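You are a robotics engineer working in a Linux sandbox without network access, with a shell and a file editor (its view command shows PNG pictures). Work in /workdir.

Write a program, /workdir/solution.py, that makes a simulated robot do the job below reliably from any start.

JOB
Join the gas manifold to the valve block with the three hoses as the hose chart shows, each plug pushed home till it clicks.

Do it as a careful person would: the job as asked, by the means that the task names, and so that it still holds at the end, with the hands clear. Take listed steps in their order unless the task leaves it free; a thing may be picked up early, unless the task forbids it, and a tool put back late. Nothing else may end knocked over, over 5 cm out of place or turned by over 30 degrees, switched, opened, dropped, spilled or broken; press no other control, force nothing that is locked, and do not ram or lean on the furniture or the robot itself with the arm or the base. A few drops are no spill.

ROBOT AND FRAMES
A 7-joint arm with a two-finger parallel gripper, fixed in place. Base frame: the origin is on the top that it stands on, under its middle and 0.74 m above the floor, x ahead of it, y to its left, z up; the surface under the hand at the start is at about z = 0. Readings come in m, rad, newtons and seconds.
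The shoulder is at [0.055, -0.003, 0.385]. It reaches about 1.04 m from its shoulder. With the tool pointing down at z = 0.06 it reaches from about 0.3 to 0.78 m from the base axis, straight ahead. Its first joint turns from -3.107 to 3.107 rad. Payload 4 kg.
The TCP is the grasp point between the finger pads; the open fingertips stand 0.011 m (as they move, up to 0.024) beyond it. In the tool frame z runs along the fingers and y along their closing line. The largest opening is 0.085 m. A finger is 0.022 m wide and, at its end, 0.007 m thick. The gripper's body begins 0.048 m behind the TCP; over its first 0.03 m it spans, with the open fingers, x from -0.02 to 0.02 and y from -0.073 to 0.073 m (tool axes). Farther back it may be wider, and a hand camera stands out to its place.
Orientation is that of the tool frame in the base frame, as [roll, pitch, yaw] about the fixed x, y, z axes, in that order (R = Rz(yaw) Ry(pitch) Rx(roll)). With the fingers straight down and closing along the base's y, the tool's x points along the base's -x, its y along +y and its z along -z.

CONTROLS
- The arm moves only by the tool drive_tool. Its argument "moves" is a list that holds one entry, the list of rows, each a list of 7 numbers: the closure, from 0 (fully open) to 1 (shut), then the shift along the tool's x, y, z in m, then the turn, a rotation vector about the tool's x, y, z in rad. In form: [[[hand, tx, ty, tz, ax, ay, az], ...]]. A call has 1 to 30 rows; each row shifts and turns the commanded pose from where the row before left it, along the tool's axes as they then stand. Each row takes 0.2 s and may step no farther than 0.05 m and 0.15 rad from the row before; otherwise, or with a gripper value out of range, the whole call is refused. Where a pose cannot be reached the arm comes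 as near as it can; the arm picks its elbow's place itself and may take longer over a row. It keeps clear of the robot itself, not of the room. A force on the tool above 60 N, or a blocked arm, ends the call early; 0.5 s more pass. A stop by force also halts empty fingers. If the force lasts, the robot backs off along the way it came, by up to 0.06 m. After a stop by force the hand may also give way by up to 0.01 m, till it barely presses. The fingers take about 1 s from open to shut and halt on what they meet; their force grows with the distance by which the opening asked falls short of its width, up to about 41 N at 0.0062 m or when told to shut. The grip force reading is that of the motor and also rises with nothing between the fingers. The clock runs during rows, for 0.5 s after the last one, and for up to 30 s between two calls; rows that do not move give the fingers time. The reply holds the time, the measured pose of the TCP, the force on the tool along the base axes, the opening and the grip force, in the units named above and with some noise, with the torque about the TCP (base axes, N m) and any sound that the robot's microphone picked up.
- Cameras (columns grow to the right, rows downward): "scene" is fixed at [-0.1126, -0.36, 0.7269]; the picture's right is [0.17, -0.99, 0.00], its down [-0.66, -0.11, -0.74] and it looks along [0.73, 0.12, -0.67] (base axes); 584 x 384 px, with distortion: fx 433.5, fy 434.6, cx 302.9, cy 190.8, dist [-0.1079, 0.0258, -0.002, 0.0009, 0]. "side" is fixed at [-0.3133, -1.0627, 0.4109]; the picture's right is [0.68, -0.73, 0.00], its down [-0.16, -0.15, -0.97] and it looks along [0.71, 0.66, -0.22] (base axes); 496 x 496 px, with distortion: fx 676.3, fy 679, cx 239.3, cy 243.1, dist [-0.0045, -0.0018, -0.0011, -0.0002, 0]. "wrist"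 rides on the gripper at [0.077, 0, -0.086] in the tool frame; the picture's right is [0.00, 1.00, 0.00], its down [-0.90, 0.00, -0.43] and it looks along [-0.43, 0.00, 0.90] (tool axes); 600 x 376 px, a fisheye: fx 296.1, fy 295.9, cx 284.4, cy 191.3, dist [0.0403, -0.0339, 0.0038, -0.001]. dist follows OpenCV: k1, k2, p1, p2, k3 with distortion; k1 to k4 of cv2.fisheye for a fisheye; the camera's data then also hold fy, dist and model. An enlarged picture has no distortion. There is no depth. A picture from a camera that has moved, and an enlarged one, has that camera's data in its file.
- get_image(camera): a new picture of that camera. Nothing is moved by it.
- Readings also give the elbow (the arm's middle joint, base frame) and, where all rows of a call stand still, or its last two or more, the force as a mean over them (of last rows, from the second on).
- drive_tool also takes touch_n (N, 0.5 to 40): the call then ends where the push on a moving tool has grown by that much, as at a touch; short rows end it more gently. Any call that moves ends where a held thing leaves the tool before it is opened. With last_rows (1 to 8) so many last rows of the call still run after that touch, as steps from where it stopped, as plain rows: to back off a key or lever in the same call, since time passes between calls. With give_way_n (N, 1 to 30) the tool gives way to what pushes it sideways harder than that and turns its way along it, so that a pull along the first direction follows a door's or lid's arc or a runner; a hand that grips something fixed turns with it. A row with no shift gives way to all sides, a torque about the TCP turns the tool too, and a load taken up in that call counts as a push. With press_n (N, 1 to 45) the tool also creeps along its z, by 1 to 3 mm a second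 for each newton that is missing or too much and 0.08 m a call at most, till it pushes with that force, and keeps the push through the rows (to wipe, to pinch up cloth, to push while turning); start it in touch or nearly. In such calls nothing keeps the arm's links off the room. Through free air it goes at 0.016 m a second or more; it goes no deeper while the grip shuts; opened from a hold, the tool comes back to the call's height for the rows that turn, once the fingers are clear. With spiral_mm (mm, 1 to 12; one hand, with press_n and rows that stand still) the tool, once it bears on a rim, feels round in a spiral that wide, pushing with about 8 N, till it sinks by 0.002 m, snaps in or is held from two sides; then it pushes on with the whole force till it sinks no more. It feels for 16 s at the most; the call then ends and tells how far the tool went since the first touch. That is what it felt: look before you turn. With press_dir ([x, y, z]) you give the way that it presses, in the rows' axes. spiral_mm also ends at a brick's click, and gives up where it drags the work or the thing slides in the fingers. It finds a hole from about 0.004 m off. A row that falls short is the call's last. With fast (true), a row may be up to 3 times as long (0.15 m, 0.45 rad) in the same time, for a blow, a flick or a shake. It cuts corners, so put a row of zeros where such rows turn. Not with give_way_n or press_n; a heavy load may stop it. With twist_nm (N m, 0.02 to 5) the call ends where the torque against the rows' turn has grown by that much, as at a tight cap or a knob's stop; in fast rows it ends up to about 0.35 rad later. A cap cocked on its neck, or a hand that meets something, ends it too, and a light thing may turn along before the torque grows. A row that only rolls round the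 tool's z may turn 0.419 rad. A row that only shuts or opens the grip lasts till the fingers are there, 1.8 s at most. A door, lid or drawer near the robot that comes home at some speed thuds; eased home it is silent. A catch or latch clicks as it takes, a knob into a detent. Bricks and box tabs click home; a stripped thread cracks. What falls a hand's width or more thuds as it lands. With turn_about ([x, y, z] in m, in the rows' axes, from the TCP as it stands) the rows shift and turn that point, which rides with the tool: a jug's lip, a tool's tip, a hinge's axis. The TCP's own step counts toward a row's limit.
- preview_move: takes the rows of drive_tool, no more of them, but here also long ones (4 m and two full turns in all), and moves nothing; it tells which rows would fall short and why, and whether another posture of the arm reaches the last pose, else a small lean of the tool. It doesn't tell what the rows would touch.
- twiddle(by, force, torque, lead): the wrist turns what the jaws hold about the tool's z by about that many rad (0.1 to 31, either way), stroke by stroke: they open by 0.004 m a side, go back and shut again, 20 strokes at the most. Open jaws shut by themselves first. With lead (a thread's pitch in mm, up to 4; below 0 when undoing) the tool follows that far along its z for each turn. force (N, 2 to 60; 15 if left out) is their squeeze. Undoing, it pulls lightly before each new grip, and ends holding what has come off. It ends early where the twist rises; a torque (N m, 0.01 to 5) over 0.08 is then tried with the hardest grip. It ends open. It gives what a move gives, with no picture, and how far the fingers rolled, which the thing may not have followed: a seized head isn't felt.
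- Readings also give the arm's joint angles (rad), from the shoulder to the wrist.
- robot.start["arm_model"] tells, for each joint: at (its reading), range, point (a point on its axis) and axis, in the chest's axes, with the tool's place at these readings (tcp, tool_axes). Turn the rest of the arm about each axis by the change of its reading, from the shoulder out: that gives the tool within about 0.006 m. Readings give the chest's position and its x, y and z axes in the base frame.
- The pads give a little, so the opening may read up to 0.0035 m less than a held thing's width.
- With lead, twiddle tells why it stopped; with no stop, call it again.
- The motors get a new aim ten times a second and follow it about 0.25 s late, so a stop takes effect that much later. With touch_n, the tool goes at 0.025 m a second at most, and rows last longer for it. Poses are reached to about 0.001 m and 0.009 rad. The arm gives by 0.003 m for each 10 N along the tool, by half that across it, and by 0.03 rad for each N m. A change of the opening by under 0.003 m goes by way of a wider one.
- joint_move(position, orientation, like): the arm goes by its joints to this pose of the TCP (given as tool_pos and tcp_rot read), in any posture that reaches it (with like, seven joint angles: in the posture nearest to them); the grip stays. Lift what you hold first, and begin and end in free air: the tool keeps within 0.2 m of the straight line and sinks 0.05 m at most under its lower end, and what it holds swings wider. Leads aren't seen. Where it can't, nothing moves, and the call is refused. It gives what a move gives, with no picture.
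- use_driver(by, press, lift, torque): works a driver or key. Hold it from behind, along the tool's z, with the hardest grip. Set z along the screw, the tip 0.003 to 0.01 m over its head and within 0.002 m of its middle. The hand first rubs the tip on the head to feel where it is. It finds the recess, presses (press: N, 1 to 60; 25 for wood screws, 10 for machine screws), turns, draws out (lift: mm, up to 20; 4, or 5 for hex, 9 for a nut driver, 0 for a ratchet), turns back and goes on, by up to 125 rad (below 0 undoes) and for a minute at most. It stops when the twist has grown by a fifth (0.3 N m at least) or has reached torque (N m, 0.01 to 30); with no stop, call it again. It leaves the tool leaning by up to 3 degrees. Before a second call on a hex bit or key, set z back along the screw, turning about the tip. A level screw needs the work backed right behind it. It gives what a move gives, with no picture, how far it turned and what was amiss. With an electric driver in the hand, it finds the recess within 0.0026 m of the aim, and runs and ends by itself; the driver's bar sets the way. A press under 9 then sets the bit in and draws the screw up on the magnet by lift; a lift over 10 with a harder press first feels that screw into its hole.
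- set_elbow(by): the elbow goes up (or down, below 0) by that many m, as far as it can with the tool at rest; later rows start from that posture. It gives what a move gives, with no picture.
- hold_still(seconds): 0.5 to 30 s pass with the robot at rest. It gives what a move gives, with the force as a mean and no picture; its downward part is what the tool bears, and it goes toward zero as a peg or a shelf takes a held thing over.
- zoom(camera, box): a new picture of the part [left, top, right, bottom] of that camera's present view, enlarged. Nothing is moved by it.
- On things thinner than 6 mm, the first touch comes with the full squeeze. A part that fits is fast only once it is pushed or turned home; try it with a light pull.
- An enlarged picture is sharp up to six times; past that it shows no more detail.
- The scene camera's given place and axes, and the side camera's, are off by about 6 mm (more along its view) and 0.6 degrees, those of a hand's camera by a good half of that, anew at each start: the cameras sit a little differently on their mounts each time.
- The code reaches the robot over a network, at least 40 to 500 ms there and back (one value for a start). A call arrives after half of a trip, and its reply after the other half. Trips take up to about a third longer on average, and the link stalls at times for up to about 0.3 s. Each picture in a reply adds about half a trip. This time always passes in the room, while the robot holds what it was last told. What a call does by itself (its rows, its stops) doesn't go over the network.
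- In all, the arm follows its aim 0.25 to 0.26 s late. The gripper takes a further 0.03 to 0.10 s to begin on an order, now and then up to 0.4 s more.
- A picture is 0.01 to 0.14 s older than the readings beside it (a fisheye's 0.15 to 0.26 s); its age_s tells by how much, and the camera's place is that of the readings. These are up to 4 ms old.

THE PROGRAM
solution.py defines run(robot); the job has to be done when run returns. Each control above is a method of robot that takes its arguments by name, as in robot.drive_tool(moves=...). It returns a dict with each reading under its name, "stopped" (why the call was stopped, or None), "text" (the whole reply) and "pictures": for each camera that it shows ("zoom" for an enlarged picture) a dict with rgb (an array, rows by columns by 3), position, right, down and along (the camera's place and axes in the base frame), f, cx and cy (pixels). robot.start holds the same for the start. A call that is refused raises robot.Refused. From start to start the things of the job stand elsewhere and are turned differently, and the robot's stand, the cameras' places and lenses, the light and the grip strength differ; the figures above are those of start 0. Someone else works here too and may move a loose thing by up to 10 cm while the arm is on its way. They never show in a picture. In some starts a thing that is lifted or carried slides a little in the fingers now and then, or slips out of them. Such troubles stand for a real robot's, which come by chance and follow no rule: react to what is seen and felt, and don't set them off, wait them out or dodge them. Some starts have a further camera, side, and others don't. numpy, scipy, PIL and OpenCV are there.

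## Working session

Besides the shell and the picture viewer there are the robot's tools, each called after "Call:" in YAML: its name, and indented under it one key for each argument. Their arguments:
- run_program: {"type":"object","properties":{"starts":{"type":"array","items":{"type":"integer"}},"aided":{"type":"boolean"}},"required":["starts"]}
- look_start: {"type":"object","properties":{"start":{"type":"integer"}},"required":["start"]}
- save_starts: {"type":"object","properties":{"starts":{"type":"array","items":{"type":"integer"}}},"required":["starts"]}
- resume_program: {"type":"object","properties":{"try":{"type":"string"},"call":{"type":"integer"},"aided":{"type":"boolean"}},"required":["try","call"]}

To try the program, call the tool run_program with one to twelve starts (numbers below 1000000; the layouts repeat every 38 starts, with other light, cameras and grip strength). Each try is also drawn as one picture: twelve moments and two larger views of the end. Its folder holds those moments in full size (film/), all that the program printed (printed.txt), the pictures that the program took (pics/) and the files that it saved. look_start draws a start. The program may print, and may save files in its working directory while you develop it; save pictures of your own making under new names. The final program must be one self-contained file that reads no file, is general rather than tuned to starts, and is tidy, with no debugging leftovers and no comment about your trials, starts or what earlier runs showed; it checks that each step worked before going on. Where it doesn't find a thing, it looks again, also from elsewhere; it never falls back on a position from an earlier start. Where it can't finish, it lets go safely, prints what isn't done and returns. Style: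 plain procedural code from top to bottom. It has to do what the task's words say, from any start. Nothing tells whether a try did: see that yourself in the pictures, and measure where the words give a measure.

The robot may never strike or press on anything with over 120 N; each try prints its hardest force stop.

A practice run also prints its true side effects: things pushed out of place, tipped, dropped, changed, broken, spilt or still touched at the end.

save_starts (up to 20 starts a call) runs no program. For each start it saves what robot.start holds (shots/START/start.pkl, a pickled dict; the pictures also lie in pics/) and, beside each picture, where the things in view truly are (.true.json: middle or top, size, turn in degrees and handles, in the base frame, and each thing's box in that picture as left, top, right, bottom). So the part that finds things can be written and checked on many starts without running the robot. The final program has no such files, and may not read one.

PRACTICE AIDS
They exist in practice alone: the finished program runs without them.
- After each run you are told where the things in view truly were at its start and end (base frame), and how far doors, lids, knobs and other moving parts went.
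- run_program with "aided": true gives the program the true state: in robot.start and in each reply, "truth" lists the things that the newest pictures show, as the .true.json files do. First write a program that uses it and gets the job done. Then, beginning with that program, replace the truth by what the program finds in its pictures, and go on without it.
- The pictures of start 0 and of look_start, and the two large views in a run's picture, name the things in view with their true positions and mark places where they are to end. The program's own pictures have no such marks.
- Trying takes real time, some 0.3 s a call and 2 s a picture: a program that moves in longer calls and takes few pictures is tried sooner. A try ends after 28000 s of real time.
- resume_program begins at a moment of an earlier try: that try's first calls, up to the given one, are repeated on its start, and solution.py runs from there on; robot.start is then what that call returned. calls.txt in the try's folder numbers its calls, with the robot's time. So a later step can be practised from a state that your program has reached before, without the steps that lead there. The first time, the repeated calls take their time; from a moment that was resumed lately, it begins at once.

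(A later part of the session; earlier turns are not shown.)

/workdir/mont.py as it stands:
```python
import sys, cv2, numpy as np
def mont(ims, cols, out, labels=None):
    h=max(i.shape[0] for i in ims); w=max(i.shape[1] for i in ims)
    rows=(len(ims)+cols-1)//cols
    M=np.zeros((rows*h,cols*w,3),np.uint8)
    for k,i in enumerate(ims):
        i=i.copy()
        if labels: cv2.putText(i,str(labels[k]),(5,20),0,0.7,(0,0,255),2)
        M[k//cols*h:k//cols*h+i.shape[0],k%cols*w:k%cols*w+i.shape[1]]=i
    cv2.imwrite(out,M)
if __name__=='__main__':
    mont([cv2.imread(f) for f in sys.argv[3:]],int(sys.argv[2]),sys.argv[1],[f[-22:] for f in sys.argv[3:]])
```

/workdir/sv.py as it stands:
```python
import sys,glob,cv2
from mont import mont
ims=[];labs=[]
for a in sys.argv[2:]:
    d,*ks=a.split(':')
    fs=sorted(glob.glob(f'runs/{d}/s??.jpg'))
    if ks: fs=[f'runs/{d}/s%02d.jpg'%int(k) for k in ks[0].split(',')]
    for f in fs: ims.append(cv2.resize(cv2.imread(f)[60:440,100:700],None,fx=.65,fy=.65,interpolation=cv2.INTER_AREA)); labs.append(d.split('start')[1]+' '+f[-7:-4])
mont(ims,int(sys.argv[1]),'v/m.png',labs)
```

```bash
cd /workdir; python3 summ.py 040 147 | cut -c1-3200; grep -c THUD <(python3 summ.py 040); python3 sv.py 4 040_start147:1,2,3,4,5,6,7,8,9,10,11,12,16,20,28,36
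```

```text
040_start147 yel>SHI(0.06,0.12,-5) SHIFT@117:blu(0.05,0.21,22)o0.071 f0.929 to(-0.29,0.10,52)c0.45 touch@164 PARK@195:blu(0.10,0.17,-73) to(0.11,0.09,-58)c0.46 yel>AIR(-0.05,0.05,28) PARK@309:bla(-0.14,0.14,-23) to(0.03,0.09,-48)c0.27 SHIFT@375:bla(-0.21,0.09,13)o-0.028 f0.069 touch@386 to(-0.27,0.12,40)c0.24 touch@400 blu>PLA(0.07,0.10,-41) cont@488 HARD@497 SHIFT@513:bla(-0.02,0.03,9)o0.041 f0.174 touch@528 to(0.03,0.09,-7)c0.42 bla>PRE(0.03,0.09,-2) SHIFT@629:bla(-0.18,0.13,64)o-0.016 f0.171 to(-0.11,0.09,34)c0.22 bla>NIT(-0.11,0.09,35) blu>OXY(-0.15,0.12,56) cont@740 short@798 HARD@798 cont@798 short@800 short@801 short@802 short@807 cont@807 short@808 HARD@813 short@815 HARD@815 out0.5/0.30 short@820 HARD@820 cont@820 short@823 short@824 out7.6/0.18 short@828 cont@828 bla>PRE(0.06,0.01,-1) FAILED@887[False 0.0363] bla>PRE(0.06,0.01,-0) FAILED@927[False 0.0358] blu>PLA(0.11,0.01,-2) FAILED@973[False 0.0324] blu>PLA(0.11,0.01,-2) FAILED@1018[False 0.0324] SHIFT@1061:blu(0.12,0.01,-1)o0.053 f0.126 touch@1078 to(0.01,0.09,-36)c0.46 touch@1080 SLIDE touch@1084 SHIFT@1137:blu(0.11,0.02,-4)o0.107 f0.072 touch@1155 to(0.11,0.11,-52)c0.54 touch@1158 SLIDE touch@1163 SHIFT@1217:blu(0.12,0.01,-4)o0.065 f0.114 touch@1238 to(0.16,0.24,-88)c0.69 touch@1241 SLIDE touch@1245 SHIFT@1298:blu(0.12,0.02,-3)o0.119 f0.066 touch@1316 to(0.09,0.15,-59)c0.77 touch@1320 SLIDE touch@1325 SHIFT@1381:blu(0.11,0.02,-4)o0.027 f0.152 touch@1397 to(0.01,0.09,-36)c0.76 touch@1398 SLIDE touch@1401 SHIFT@1454:blu(0.12,0.02,-3)o0.131 f0.048 touch@1475 to(0.11,0.11,-52)c0.82 touch@1479 SLIDE touch@1484 SHIFT@1539:blu(0.12,0.02,-2)o0.077 f0.102 touch@1554 to(0.02,0.13,-46)c0.93 touch@1557 SLIDE touch@1561 SHIFT@1614:blu(0.11,0.02,-4)o0.251 f0.749 touch@1632 to(0.16,0.24,-88)c0.91 touch@1638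 SLIDE touch@1645 SHIFT@1701:blu(0.12,0.02,-4)o0.089 f0.078 touch@1718 to(0.07,0.19,-68)c1.10 touch@1721 SLIDE POP@1726 touch@1726 SHIFT@1782:blu(0.12,0.02,-36)o0.185 f0.024 to(0.11,0.11,-53)c1.18 touch@1805 SLIDE touch@1814 touch@1821 HOOKED@1821 blu>PLA(0.12,0.06,-47) SHIFT@1939:bla(0.07,0.01,-1)o0.041 f0.959 HIGHER touch@1957 to(0.04,0.09,-32)c0.11 touch@1959 touch@1961 SLIDE touch@1962 SHIFT@2011:bla(0.06,0.01,-1)o0.027 f0.973 touch@2024 to(0.04,0.09,-32)c0.41 touch@2026 SLIDE touch@2028 COURSE64 SHIFT@2081:bla(0.07,0.05,-14)o0.083 f0.917 touch@2096 to(0.03,0.13,-38)c0.44 touch@2100 SLIDE touch@2105 SHIFT@2156:bla(0.06,0.01,-2)o0.227 f0.773 touch@2175 to(0.20,0.19,-74)c0.48 touch@2180 SLIDE touch@2187 SHIFT@2217:bla(0.06,0.02,-3)o0.053 f0.947 HIGHER touch@2236 to(-0.00,0.09,-25)c0.45 touch@2238 touch@2240 SLIDE touch@2242 SHIFT@2267:bla(0.06,0.02,-0)o0.239 f0.761 touch@2287 to(0.18,0.23,-83)c0.57 touch@2292 SLIDE touch@2299 SHIFT@2326:bla(0.06,0.02,-2)o0.125 f0.875 touch@2337 NOHOSE SHIFT@2362:bla(0.07,0.02,-2)o0.065 f0.935 touch@2377 to(0.04,0.09,-32)c0.71 touch@2379 SLIDE touch@2383 SHIFT@2409:bla(0.06,0.02,-2)o0.257 f0.743 touch@2427 to(0.14,0.24,-86)c0.68 touch@2432 SLIDE POP@2440 touch@2440 out1.5/0.57 touch@2487 out-2.6/0.19 out1.0/0.62 out-2.6/0.20
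0
```

View /workdir/v/m.png

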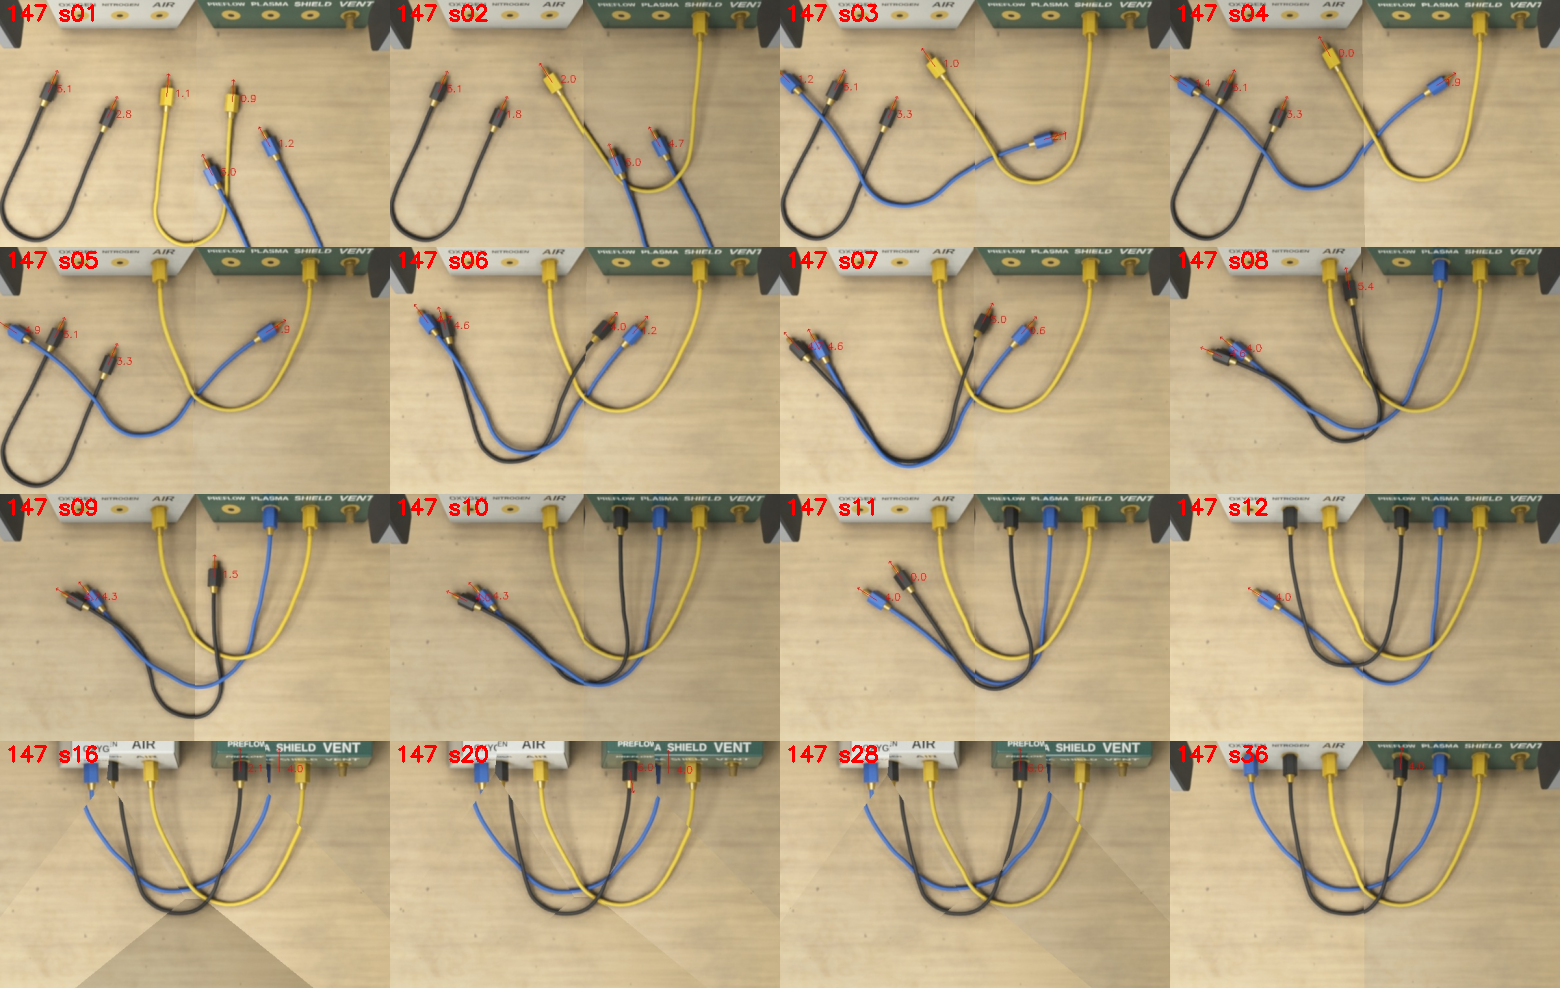

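```bash
cd /workdir && wc -l src/*.py && cat src/a_base.py
```

```text
  329 src/a_base.py
  173 src/b_blocks.py
  254 src/c_plugs.py
  217 src/d_plan.py
  345 src/e_act.py
   55 src/f_run.py
   57 src/z_dbg.py
 1430 total
"""Join the gas manifold to the valve block with the three hoses, as the hose chart shows.

Lengths are in m and angles in rad. A heading is a direction on the bench top. A plug is given by
the centre of its hexagonal body and by its axes: toward the nose, to the left and up.
"""
import itertools

import cv2
import numpy as np
from scipy.optimize import least_squares
from scipy.spatial.transform import Rotation

# The hose chart, and the ports of each block from left to right.
CHART = {"yellow": ("AIR", "SHIELD"), "black": ("NITROGEN", "PREFLOW"), "blue": ("OXYGEN", "PLASMA")}
PORTS = {"manifold": ("OXYGEN", "NITROGEN", "AIR"), "valve block": ("PREFLOW", "PLASMA", "SHIELD")}

# The blocks.
PORT_PITCH = 0.055
PORT_HEIGHT = 0.045
RING_RADIUS = 0.0125
BLOCK_HEIGHT = 0.09
KNOB_HEIGHT = 0.12

# The plugs and hoses.
BODY_HALF = 0.013
BODY_RADIUS = 0.0104
NOSE_RADIUS = 0.004
NOSE_END = 0.027
FERRULE_END = -0.023
FERRULE_RADII = (0.006, 0.0045)
HOSE_RADIUS = 0.003
HOSE_LENGTH = 0.52
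RESTING_HEIGHT = 0.009

# The robot.
OPENING = 0.085
FINGERTIP = 0.0235
WRIST_TO_TCP = 0.309
REACH = (0.26, 0.72)
TWIST_LIMIT = 2.85
CAMERA = np.array([0.077, 0.0, -0.086])
CAMERA_DIP = np.radians(64.5)
HIGH = 0.43
TRAVEL_HEIGHT = 0.155
CARRY_HEIGHT = 0.098
LEAN = 0.2
PUSH = 25  # newtons
SNAG = 6  # newtons; a plug that is home holds little more
UP = np.array([0.0, 0.0, 1.0])


# ---------------------------------------------------------------- geometry

def wrap(angle):
    return (angle + np.pi) % (2 * np.pi) - np.pi


def ahead(heading):
    return np.stack([np.cos(heading), np.sin(heading), np.zeros_like(heading)], axis=-1)


def left_of(heading):
    return ahead(heading + np.pi / 2)


def turn(vector):
    return Rotation.from_rotvec(vector).as_matrix()


def tool_frame(heading, lean=0.0, roll=0.0):
    """Fingers down, camera behind; lean swings the fingertips forward and roll swings them left."""
    return Rotation.from_euler("yxz", [-lean, roll, heading]).as_matrix() @ np.diag([-1.0, 1.0, -1.0])


def heading_of(frame):
    return np.arctan2(-frame[0, 1], frame[1, 1])


def pointing(plug):
    return np.arctan2(plug["axes"][1, 0], plug["axes"][0, 0])


def apart(first, second):
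    """The distance between places as seen from above."""
    return np.linalg.norm((first - second)[..., :2], axis=-1)


def grid(*ranges):
    return np.array(list(itertools.product(*ranges)), float)


# ---------------------------------------------------------------- moving the arm

def take(arm, reply):
    """Keep the newest readings, and what was heard."""
    arm["now"] = reply
    arm["place"] = np.array(reply["tool_pos"], float)
    arm["frame"] = Rotation.from_euler("xyz", reply["tcp_rot"]).as_matrix()
    arm["heard"] += " " + str(reply.get("heard", ""))
    dbg_reply(reply)  #DBG
    return reply


def drive(arm, steps, **options):
    """Run steps of six numbers with the present grip, till they end or one is stopped."""
    rows = [[arm["grip"]] + [float(value) for value in step] for step in steps]
    for first in range(0, len(rows), 30):
        reply = take(arm, arm["robot"].drive_tool(moves=[rows[first:first + 30]], **options))
        if reply["stopped"]:
            return False
    return True


def bearing(arm, place):
    return np.arctan2(place[1] - arm["shoulder"][1], place[0] - arm["shoulder"][0])


def twist(arm, place, heading):
    """How far the last joint has to turn for this heading."""
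    return wrap(heading + np.pi - bearing(arm, place))


def within_twist(arm, place, heading):
    needed = twist(arm, place, heading)
    return heading + np.clip(needed, -TWIST_LIMIT, TWIST_LIMIT) - needed


def stretch(arm, place, frame):
    """The distance from the shoulder to the wrist."""
    return np.linalg.norm(place - WRIST_TO_TCP * frame[:, 2] - arm["shoulder"])


def reaches(arm, place, frame):
    return REACH[0] <= stretch(arm, place, frame) <= REACH[1] and abs(twist(arm, place, heading_of(frame))) < TWIST_LIMIT + 0.1


def reaches_easily(arm, place, frame):
    return REACH[0] + 0.02 < stretch(arm, place, frame) < REACH[1] - 0.02


def within_reach(arm, place, frame):
    """The nearest place at the same height that the arm reaches."""
    outward = ahead(bearing(arm, place))
    for _ in range(40):
        distance = stretch(arm, place, frame)
        place = place + outward * (np.clip(distance, *REACH) - distance)
    return place


def steps_between(arm, start, goal, pace):
    """Steps along a straight line, turning the way round that the last joint allows."""
    (place, frame), (goal_place, goal_frame) = start, goal
    swing = (twist(arm, goal_place, heading_of(goal_frame)) - twist(arm, place, heading_of(frame))
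             + wrap(bearing(arm, goal_place) - bearing(arm, place)))
    tilt = Rotation.from_matrix(frame.T @ turn(-swing * UP) @ goal_frame).as_rotvec()
    count = 1 + int(max(np.linalg.norm(goal_place - place) / pace, (abs(swing) + np.linalg.norm(tilt)) / 0.14))
    frames = [turn(share * swing * UP) @ frame @ turn(share * tilt) for share in np.linspace(0, 1, count + 1)]
    return [np.r_[this.T @ (goal_place - place) / count, Rotation.from_matrix(this.T @ following).as_rotvec()]
            for this, following in zip(frames, frames[1:])]


def move(arm, *poses, pace=0.04, **options):
    """Go through these poses (place, frame) and come to rest; False if it was stopped or fell short."""
    steps, start = [], (arm["place"], arm["frame"])
    for pose in poses:
        steps += steps_between(arm, start, pose, pace) + [np.zeros(6)]
        start = pose
    return (drive(arm, steps, **options) and np.linalg.norm(start[0] - arm["place"]) < 0.015
            and Rotation.from_matrix(start[1].T @ arm["frame"]).magnitude() < 0.12)


def trim(arm, place, frame, tolerance=0.0008):
    """Take up what a move has left over."""
    for _ in range(3):
        if np.linalg.norm(place - arm["place"]) < tolerance or not move(arm, (place, frame), pace=0.01):
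            break
    return np.linalg.norm(place - arm["place"])


def raised(arm, place, frame, height):
    return within_reach(arm, np.r_[place[:2], max(height, place[2])], frame), frame


def go_upright(arm, place, frame):
    """Go by the joints, high over the chart, into the posture with the elbow on top and the wrist unwound."""
    if arm["place"][2] < HIGH - 0.01:
        move(arm, raised(arm, arm["place"], arm["frame"], HIGH))
    above, _ = raised(arm, place, frame, HIGH)
    posture = [bearing(arm, place), 0.4, 0.0, 1.4, 0.0, 1.3, twist(arm, place, heading_of(frame))]
    try:
        take(arm, arm["robot"].joint_move(position=above.tolist(), like=[float(angle) for angle in posture],
                                          orientation=Rotation.from_matrix(frame).as_euler("xyz").tolist()))
    except arm["robot"].Refused:
        move(arm, (above, frame))
    return move(arm, raised(arm, place, frame, TRAVEL_HEIGHT), (place, frame))


def contorted(arm):
    """Whether the elbow has sunk to one side or the wrist has flipped over."""
    joints = arm["now"]["joint angles"]
    sunk = abs(joints[2]) > 0.9 and arm["now"]["elbow"][2] < 0.5
    return sunk or abs(joints[6] - twist(arm, arm["place"], heading_of(arm["frame"]))) > 1.9


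def travel(arm, place, frame):
    """Take the empty hand to a pose by way of a height that clears the blocks."""
    height = max(TRAVEL_HEIGHT, min(place[2], arm["place"][2]))
    poses = [(place, frame)]
    if place[2] < height - 0.005:
        poses.insert(0, raised(arm, place, frame, height))
    if arm["place"][2] < height - 0.005:
        poses.insert(0, raised(arm, arm["place"], arm["frame"], height))
    arrived = move(arm, *poses)
    if contorted(arm): dbg("contorted %s twist %.2f" % (arm["now"]["joint angles"], twist(arm, arm["place"], heading_of(arm["frame"]))))  #DBG
    return go_upright(arm, place, frame) if contorted(arm) else arrived


def set_opening(arm, width):
    """The opening that the next rows ask for."""
    arm["grip"] = float(np.clip(1 - width / OPENING, 0, 1))


def work_fingers(arm, width):
    set_opening(arm, width)
    drive(arm, [np.zeros(6)])
    return arm["now"]["finger_gap"]


# ---------------------------------------------------------------- cameras

def as_view(picture):
    u, _, vt = np.linalg.svd(np.column_stack([picture["right"], picture["down"], picture["along"]]))
    return {"rgb": np.asarray(picture["rgb"], np.float32), "eye": np.array(picture["position"], float), "axes": u @ vt,
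            "focal": np.array([picture["f"], picture.get("fy", picture["f"])], float),
            "centre": np.array([picture["cx"], picture["cy"]], float),
            "model": picture.get("model"), "dist": np.array(picture.get("dist", []), float)}


def remounted(view, mount):
    """The view with the camera shifted and turned on its mount."""
    return dict(view, eye=view["eye"] + view["axes"] @ mount[:3], axes=view["axes"] @ turn(mount[3:]))


def project(view, points):
    """Pixels of points; the hand camera is a fisheye, and its enlarged pictures have no distortion."""
    seen = (np.asarray(points) - view["eye"]) @ view["axes"]
    if view["model"] != "fisheye":
        return seen[..., :2] / np.maximum(seen[..., 2:], 1e-3) * view["focal"] + view["centre"]
    across = np.hypot(seen[..., :1], seen[..., 1:2]) + 1e-12
    angle = np.minimum(np.arctan2(across, seen[..., 2:]), 1.4)
    bent = angle * np.polyval(np.r_[view["dist"][::-1], 1.0], angle ** 2)
    return seen[..., :2] / across * bent * view["focal"] + view["centre"]


def at_height(view, pixel, height):
    """The point at this height that a pixel shows."""
    flat = ((np.asarray(pixel, float) - view["centre"]) / view["focal"]).reshape(1, 1, 2)
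    if view["model"] == "fisheye":
        flat = cv2.fisheye.undistortPoints(flat, np.eye(3), view["dist"])
    elif view["dist"].size:
        flat = cv2.undistortPoints(flat, np.eye(3), view["dist"])
    ray = view["axes"] @ np.r_[flat.ravel(), 1.0]
    return view["eye"] + ray * (height - view["eye"][2]) / min(ray[2], -1e-3)


def sample(image, pixels):
    """The image between its pixels, and zero outside of it."""
    flat = np.asarray(pixels, np.float32).reshape(-1, 2)
    padded = np.resize(flat, (len(flat) // 1024 + 1, 1024, 2))
    values = cv2.remap(image, padded, None, cv2.INTER_LINEAR)
    return values.reshape((-1,) + image.shape[2:])[:len(flat)].reshape(np.shape(pixels)[:-1] + image.shape[2:])


def ramp(values, low, high):
    return np.clip((values - low) / (high - low), 0, 1).astype(np.float32)


def colour_maps(rgb):
    """How much each pixel looks like each colour, from 0 to 1, with the wood as the reference."""
    red, green, blue = np.log(cv2.GaussianBlur(rgb, (0, 0), 0.7) + 8).transpose(2, 0, 1)
    light, cold, verdant = (red + green) / 2, blue - (red + green) / 2, green - red
    wood = (cold > -0.6) & (cold < -0.17) & (verdant > -0.3) & (verdant < 0) & (light > 4.3)
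    usual = [np.median(part[wood]) for part in (light, cold, verdant)] if wood.mean() > 0.04 else [5.0, -0.34, -0.13]
    light, cold, verdant = light - usual[0], cold - usual[1], verdant - usual[2]
    gold, azure = ramp(cold, -0.2, -0.5), ramp(cold, 0.5, 0.8)
    dark, sheen = ramp(light, -0.4, -0.7) * ramp(cold, 0.0, 0.16), ramp(light, -0.2, -0.4) * ramp(cold, 0.16, 0.26)
    return {"brass": gold, "yellow": gold, "blue": azure, "wood": ramp(abs(cold), 0.2, 0.12),
            "black": np.maximum(dark, sheen) * ramp(verdant, 0.4, 0.28) * (1 - cv2.dilate(azure, np.ones((3, 3)))),
            "green": ramp(verdant, 0.22, 0.36) * ramp(verdant / 2 - cold, -0.3, -0.22)}


def hand_points(opening):
    """Corners of the fingers, their links, the gripper's body and the camera, in the tool's axes."""
    half = opening / 2
    points = np.vstack([grid((-0.011, 0.011), (half, half + 0.008), (FINGERTIP, 0.012)),
                        grid((-0.0135, 0.0135), (half + 0.017,), (0.008, -0.006)),
                        grid((-0.0195, 0.0195), (half, half + 0.022), (-0.016, -0.032, -0.048, -0.064)),
                        grid((-0.012, 0.012), (half + 0.036,), (-0.02, -0.04)),
                        grid((-0.02, 0.02), (0.04, 0.07), (-0.055, -0.078)),
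                        grid((-0.04, 0.04), (0.0, 0.035), (-0.078, -0.12, -0.2)),
                        grid((-0.065, 0.1), (0.02,), (-0.08, -0.13))])
    return np.r_[points, points * [1, -1, 1]]


def look(arm, target, size):
    """An enlarged view of about this size around a target; its colour maps leave the fingers out."""
    drive(arm, [np.zeros(6)])
    lens = dict(arm["lens"], eye=arm["place"] + arm["frame"] @ CAMERA, axes=arm["frame"] @ arm["lens"]["axes"])
    lens = remounted(lens, arm["mount"])
    extent = np.array(lens["rgb"].shape[1::-1])
    half = min(lens["focal"][0] * np.arctan2(size / 2, np.linalg.norm(target - lens["eye"])), extent.min() / 2)
    middle = np.clip(project(lens, target), half, extent - half)
    box = [int(round(edge)) for edge in np.r_[middle - half, middle + half]]
    view = remounted(as_view(arm["robot"].zoom(camera="wrist", box=box)["pictures"]["zoom"]), arm["mount"])
    fingers = hand_points(arm["now"]["finger_gap"])
    uncovered = np.ones(view["rgb"].shape[:2], np.float32)
    for side in (1, -1):
        corners = fingers[(side * fingers[:, 1] > 0) & (fingers[:, 2] > -0.05)]
        cv2.fillConvexPoly(uncovered, cv2.convexHull(np.int32(project(view, arm["place"] + corners @ arm["frame"].T))), 0)
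    return dict(view, maps={name: values * uncovered for name, values in colour_maps(view["rgb"]).items()})


def viewpoint(arm, target, heading, dip, distance, lean=None):
    """The tool's pose for looking along a heading and down by dip at a target, as nearly as it can."""
    frame = tool_frame(within_twist(arm, target, heading), CAMERA_DIP - dip if lean is None else lean)
    eye = target - distance * (np.cos(dip) * ahead(heading) - np.sin(dip) * UP)
    return within_reach(arm, eye - frame @ CAMERA, frame), frame
```

```bash
cd /workdir && cat runs/040_start147/log.txt | cut -c1-220 | head -150
```

```text
cal [ 1.2 -2.5  0.2] [ 0.1  -0.15 -0.03] 0.21
40 survey 1 (2 views) yel(0.06 0.12) l0.97 c0.9 yel(-0.04 0.11) l0.97 c1.1 bla(-0.23 0.10) l0.79 c5.1 bla(-0.13 0.14) l0.60 c2.8 blu(0.12 0.19) l0.80 c1.2 blu(0.03 0.23) l0.72 c5.0
45 close l1.00 0.60/0.52 yellow uv(0.056 0.118) h-5 fit 0.60 #1
45 take yellow to SHIELD cost 0.00 open 0.036 yellow uv(0.056 0.118) h-5 fit 0.60 #2
53 hover yellow uv(0.056 0.117) h-5 fit 0.67 #3
76 hand yellow uv(0.171 0.059) h0 fit 0.65 d(-0.3 1.0 1.1) r(-1 0 0) gap 0.0207 #4
   87 * snap | stopped in row 5: it sank and bears again, or is held from two sides;  | f2 
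87 push SHIELD clicked True left -0.3: stopped in row 5: it sank and bears agai
101 survey 2 (2 views) yel(-0.05 0.09) l0.95 c2.0 bla(-0.23 0.10) l0.78 c5.1 bla(-0.13 0.14) l0.63 c1.8 blu(0.12 0.19) l0.80 c4.7 blu(0.05 0.21) l0.83 c5.0
106 close l0.77 0.61/0.51 black uv(-0.135 0.141) h-24 fit 0.61 #5
112 close l1.00 0.63/0.52 blue uv(0.049 0.213) h22 fit 0.63 #6
117 shift cost 0.50 over 0.071 blue uv(0.049 0.213) h22 fit 0.63 #7
117 free 0.929
138 clear cost 0.45 pinned False blue uv(-0.290 0.100) h52 fit 0.63
   164 *  | stopped in row 2: the force on the tool changed by as much as was aske | f3 
182 survey 3 (2 views) yel(-0.06 0.06) l0.97 c1.0 bla(-0.13 0.14) l0.69 c3.3 bla(-0.22 0.10) l0.78 c5.1 blu(0.11 0.17) l0.99 c2.1 blu(-0.29 0.09) l0.83 c1.2
188 close l1.00 0.60/0.51 yellow uv(-0.060 0.064) h36 fit 0.60 #8
195 close l1.00 0.60/0.51 blue uv(0.104 0.175) h-73 fit 0.60 #9
195 park cost 0.00 blue uv(0.104 0.175) h-73 fit 0.60 #10
202 hover blue uv(0.105 0.174) h-73 fit 0.70 #11
213 clear cost 0.46 pinned None blue uv(0.110 0.090) h-58 fit 0.70
242 survey 4 (2 views) yel(-0.05 0.05) l0.99 c0.0 bla(-0.13 0.14) l0.71 c3.3 bla(-0.22 0.10) l0.68 c5.1 blu(0.11 0.09) l0.83 c1.9 blu(-0.27 0.09) l0.79 c1.4
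247 close l1.00 0.60/0.51 yellow uv(-0.051 0.050) h28 fit 0.60 #12
247 take yellow to AIR cost 0.00 open 0.036 yellow uv(-0.051 0.050) h28 fit 0.60 #13
255 hover yellow uv(-0.052 0.050) h29 fit 0.66 #14
273 hand yellow uv(-0.064 0.055) h0 fit 0.62 d(0.8 1.6 -0.8) r(1 0 0) gap 0.0208 #15
   284 * snap | stopped in row 5: it sank and bears again, or is held from two sides;  | f2 
284 push AIR clicked True left 0.3: stopped in row 5: it sank and bears agai
298 survey 5 (2 views) bla(-0.13 0.14) l0.68 c3.3 bla(-0.22 0.10) l0.68 c5.1 blu(0.11 0.09) l0.85 c1.9 blu(-0.27 0.09) l0.79 c4.9
303 close l1.00 0.60/0.51 blue uv(0.110 0.091) h-55 fit 0.60 #16
309 close l0.77 0.61/0.51 black uv(-0.135 0.141) h-23 fit 0.61 #17
309 park cost 0.00 black uv(-0.135 0.141) h-23 fit 0.61 #18
317 hover black uv(-0.134 0.139) h-23 fit 0.70 #19
325 clear cost 0.27 pinned None black uv(0.030 0.090) h-48 fit 0.70
358 survey 6 (2 views) bla(0.03 0.09) l0.99 c4.0 bla(-0.21 0.09) l0.64 c4.6 blu(0.07 0.09) l1.00 c1.2 blu(-0.24 0.08) l0.80 c4.7
363 close l1.00 0.61/0.51 blue uv(0.072 0.095) h-42 fit 0.61 #20
369 close l0.84 0.59/0.53 black uv(-0.212 0.086) h13 fit 0.59 #21
375 shift cost 0.73 over -0.028 black uv(-0.212 0.086) h13 fit 0.59 #22
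375 free 0.069
   386 *  | stopped in row 2: the force on the tool changed by as much as was aske | f1 
388 clear cost 0.24 pinned True black uv(-0.270 0.120) h40 fit 0.59
   400 *  | stopped in row 2: the force on the tool changed by as much as was aske | f0 
418 survey 7 (2 views) bla(0.01 0.08) l0.96 c5.0 bla(-0.27 0.12) l0.57 c4.7 blu(0.07 0.09) l0.99 c0.6 blu(-0.24 0.12) l0.87 c4.6
423 close l1.00 0.61/0.51 blue uv(0.071 0.095) h-41 fit 0.61 #23
423 take blue to PLASMA cost 0.00 open 0.036 blue uv(0.071 0.095) h-41 fit 0.61 #24
431 hover blue uv(0.071 0.094) h-41 fit 0.69 #25
454 hand blue uv(0.118 0.057) h-0 fit 0.68 d(0.3 1.0 1.1) r(-0 -0 0) gap 0.0208 #26
   464 * snap | stopped in row 5: it sank and bears again, or is held from two sides;  | f3 
464 push PLASMA clicked True left -0.4: stopped in row 5: it sank and bears agai
478 survey 8 (2 views) bla(-0.02 0.03) l0.91 c5.4 bla(-0.22 0.13) l0.56 c4.6 blu(-0.20 0.12) l0.86 c4.0
483 close l1.00 0.63/0.53 blue uv(-0.194 0.120) h50 fit 0.63 #27
488 contorted [0.129, 0.55, -0.534, 2.463, 2.115, 0.117, -1.501] twist 0.45
   497 *  | the arm was blocked (forearm on something outside); the commanded pose | f1 
501 close l0.90 0.61/0.54 black uv(-0.219 0.129) h68 fit 0.61 #28
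508 close l0.81 0.61/0.50 black uv(-0.023 0.027) h9 fit 0.61 #29
513 shift cost 0.29 over 0.041 black uv(-0.023 0.027) h9 fit 0.61 #30
513 free 0.174
   528 *  | stopped in row 1: the force on the tool changed by as much as was aske | f3 
528 clear cost 0.42 pinned False black uv(0.030 0.090) h-7 fit 0.61
557 survey 9 (2 views) bla(0.03 0.09) l0.90 c1.5 bla(-0.18 0.12) l0.57 c4.7 blu(-0.16 0.12) l0.79 c4.3
562 close l0.89 0.62/0.52 black uv(0.029 0.089) h-2 fit 0.62 #31
562 take black to PREFLOW cost 0.00 open 0.036 black uv(0.029 0.089) h-2 fit 0.62 #32
570 hover black uv(0.029 0.087) h-2 fit 0.72 #33
587 hand black uv(0.062 0.057) h-0 fit 0.62 d(0.5 1.0 0.4) r(-1 -1 -0) gap 0.0211 #34
   600 * snap | stopped in row 5: it sank and bears again, or is held from two sides;  | f2 
600 push PREFLOW clicked True left -1.8: stopped in row 5: it sank and bears agai
614 survey 10 (2 views) bla(-0.18 0.12) l0.61 c4.0 blu(-0.15 0.12) l0.75 c4.3
619 close l0.88 0.60/0.54 black uv(-0.181 0.126) h64 fit 0.60 #35
624 close l0.91 0.59/0.53 blue uv(-0.152 0.120) h41 fit 0.59 #36
629 shift cost 0.12 over -0.016 black uv(-0.181 0.126) h64 fit 0.60 #37
629 free 0.171
642 clear cost 0.22 pinned False black uv(-0.110 0.090) h34 fit 0.60
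671 survey 11 (2 views) bla(-0.11 0.09) l0.69 c0.0 blu(-0.15 0.12) l0.86 c4.0
676 close l0.89 0.63/0.52 black uv(-0.110 0.092) h35 fit 0.63 #38
676 take black to NITROGEN cost 0.00 open 0.036 black uv(-0.110 0.092) h35 fit 0.63 #39
684 hover black uv(-0.111 0.092) h35 fit 0.72 #40
703 hand black uv(-0.118 0.060) h-0 fit 0.67 d(1.4 1.3 -1.6) r(1 -2 -0) gap 0.0209 #41
   715 * snap | stopped in row 5: it sank and bears again, or is held from two sides;  | f3 
715 push NITROGEN clicked True left -0.4: stopped in row 5: it sank and bears agai
729 survey 12 (2 views) blu(-0.15 0.12) l0.82 c4.0
734 close l0.98 0.62/0.52 blue uv(-0.150 0.123) h56 fit 0.62 #42
734 take blue to OXYGEN cost 0.18 open 0.032 blue uv(-0.150 0.123) h56 fit 0.62 #43
740 contorted [1.382, 0.935, 0.726, 1.845, 2.419, -0.878, -2.424] twist 0.06
749 hover blue uv(-0.151 0.123) h56 fit 0.72 #44
768 hand blue uv(-0.176 0.056) h0 fit 0.67 d(1.2 0.8 -0.6) r(-0 0 -0) gap 0.0207 #45
   778 * snap | stopped in row 5: it sank and bears again, or is held from two sides;  | f2 
778 push OXYGEN clicked True left 0.1: stopped in row 5: it sank and bears agai
788 port tint 1.00 out 0.5 blue uv(-0.172 0.013) h1 fit 0.62 #46
793 port tint 1.00 out 0.4 black uv(-0.118 0.013) h0 fit 0.64 #47
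   798 *  | stopped in row 4: the arm was blocked (forearm on something outside);  | f0 6, 7 at its end (1 is at the shoulder); short by 0.024 m and 0.0 rad) joints allow a turn about the tool's z of: [0.0, -6.283] the f
798 contorted [1.995, 1.559, 1.946, 2.046, 1.716, -1.885, -3.061] twist -1.21
   800 *  | None | f1 6, 7 at its end (1 is at the shoulder); short by 0.034 m and 0.0 rad) joints allow a turn about the tool's z of: [0.0, -3.665] the forearm l
   801 *  | None | f1 6, 7 at its end (1 is at the shoulder); short by 0.031 m and 0.017 rad) joints allow a turn about the tool's z of: [0.0, -3.665] chest posit
   802 *  | None | f1 6, 7 at its end (1 is at the shoulder); short by 0.012 m and 0.017 rad) joints allow a turn about the tool's z of: [0.0, -6.283] chest posit
803 port tint 1.00 out 0.6 yellow uv(-0.062 0.013) h1 fit 0.60 #48
   807 *  | None | f1 6, 7 at its end (1 is at the shoulder); short by 0.038 m and 0.017 rad) joints allow a turn about the tool's z of: [0.0, -6.283] chest posit
807 contorted [1.937, 1.518, 2.128, 1.929, 1.813, -2.049, -3.067] twist -1.20
   808 *  | None | f1 6, 7 at its end (1 is at the shoulder); short by 0.029 m and 0.0 rad) joints allow a turn about the tool's z of: [0.0, -4.887] chest positio
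   813 *  | the arm was blocked (upper arm on something outside); the commanded po | f0 
   815 *  | stopped in row 5: the arm was blocked (forearm on something outside);  | f1 nt 7 at its end (1 is at the shoulder); short by 0.007 m and 0.035 rad) joints allow a turn about the tool's z of: [0.0, -6.283] the
816 port tint 0.00 out 0.5 black uv(0.062 0.014) h0 fit 0.30 #49
   820 *  | stopped in row 1: the arm was blocked (forearm on something outside);  | f1 nt 7 at its end (1 is at the shoulder); short by 0.029 m and 0.087 rad) joints allow a turn about the tool's z of: [0.0, -6.283] the
820 contorted [2.014, 1.569, 2.204, 1.728, 1.712, -1.698, -3.067] twist -0.83
   823 *  | None | f1 6, 7 at its end (1 is at the shoulder); short by 0.02 m and 0.087 rad) joints allow a turn about the tool's z of: [0.0, -6.283] chest positi
   824 *  | None | f0 6, 7 at its end (1 is at the shoulder); short by 0.033 m and 0.07 rad) joints allow a turn about the tool's z of: [0.0, -6.283] chest positi
825 port tint 0.00 out 7.6 blue uv(0.118 0.021) h-6 fit 0.18 #50
   828 *  | None | f0 6, 7 at its end (1 is at the shoulder); short by 0.036 m and 0.07 rad) joints allow a turn about the tool's z of: [0.0, -6.283] chest positi
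828 contorted [1.836, 1.424, 2.52, 1.461, 1.696, -2.047, -3.06] twist -0.84
849 port tint 1.00 out 0.0 yellow uv(0.172 0.013) h-1 fit 0.61 #51
875 survey 13 (6 views) bla(0.07 0.01) l0.44 c0.1 blu(0.13 0.01) l0.55 c4.0
879 close l0.62 0.49/0.49 black uv(0.063 0.014) h-1 fit 0.49 #52
879 take black to PREFLOW cost 0.00 open 0.036 black uv(0.063 0.014) h-1 fit 0.49 #53
887 hover black uv(0.068 0.017) h-1 fit 0.28 #54
887 failed: hold False gap 0.0363 stopped None
917 survey 14 (6 views) bla(0.07 0.01) l0.45 c1.1 blu(0.13 0.01) l0.54 c4.0
921 close l0.62 0.49/0.47 black uv(0.062 0.015) h-0 fit 0.49 #55
921 take black to PREFLOW cost 0.00 open 0.036 black uv(0.062 0.015) h-0 fit 0.49 #56
927 hover black uv(0.068 0.015) h-0 fit 0.26 #57
927 failed: hold False gap 0.0358 stopped None
956 survey 15 (6 views) bla(0.07 0.01) l0.43 c2.1 blu(0.13 0.01) l0.54 c4.0
961 close l0.62 0.49/0.47 black uv(0.062 0.015) h-0 fit 0.49 #58
966 close l0.60 0.47/0.46 blue uv(0.112 0.015) h-2 fit 0.47 #59
966 take blue to PLASMA cost 0.31 open 0.032 blue uv(0.112 0.015) h-2 fit 0.47 #60
973 hover blue uv(0.115 0.023) h-5 fit 0.25 #61
973 failed: hold False gap 0.0324 stopped None
1002 survey 16 (6 views) bla(0.07 0.01) l0.44 c2.1 blu(0.13 0.01) l0.53 c4.0
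1007 close l0.60 0.51/0.47 black uv(0.064 0.015) h-1 fit 0.51 #62
1011 close l0.60 0.46/0.46 blue uv(0.113 0.015) h-2 fit 0.46 #63
1011 take blue to PLASMA cost 0.50 open 0.032 blue uv(0.113 0.015) h-2 fit 0.46 #64
1018 hover blue uv(0.115 0.024) h-5 fit 0.24 #65
1018 failed: hold False gap 0.0324 stopped None
1047 survey 17 (6 views) bla(0.07 0.01) l0.46 c2.1 blu(0.13 0.01) l0.54 c4.0
1052 close l0.62 0.50/0.48 black uv(0.063 0.015) h-0 fit 0.50 #66
1057 close l0.60 0.46/0.45 blue uv(0.116 0.015) h-1 fit 0.46 #67
1061 shift cost 0.37 over 0.053 blue uv(0.116 0.015) h-1 fit 0.46 #68
1061 free 0.126
   1078 *  | stopped in row 1: the force on the tool changed by as much as was aske | f2 
1078 clear cost 0.46 pinned False blue uv(0.010 0.090) h-36 fit 0.46
   1080 *  | stopped in row 1: the force on the tool changed by as much as was aske | f5 
1082 slide 0.00
   1084 *  | stopped in row 3: the force on the tool changed by as much as was aske | f4 
1117 survey 18 (6 views) bla(0.07 0.00) l0.41 c4.0 blu(0.13 0.01) l0.56 c4.0
1132 close l0.61 0.46/0.45 blue uv(0.112 0.016) h-4 fit 0.46 #69
1137 shift cost 0.75 over 0.107 blue uv(0.112 0.016) h-4 fit 0.46 #70
1137 free 0.072
   1155 *  | stopped in row 1: the force on the tool changed by as much as was aske | f2 
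1155 clear cost 0.54 pinned True blue uv(0.108 0.112) h-52 fit 0.46
   1158 *  | stopped in row 2: the force on the tool changed by as much as was aske | f4 
1161 slide 0.00
   1163 *  | stopped in row 3: the force on the tool changed by as much as was aske | f2 
```

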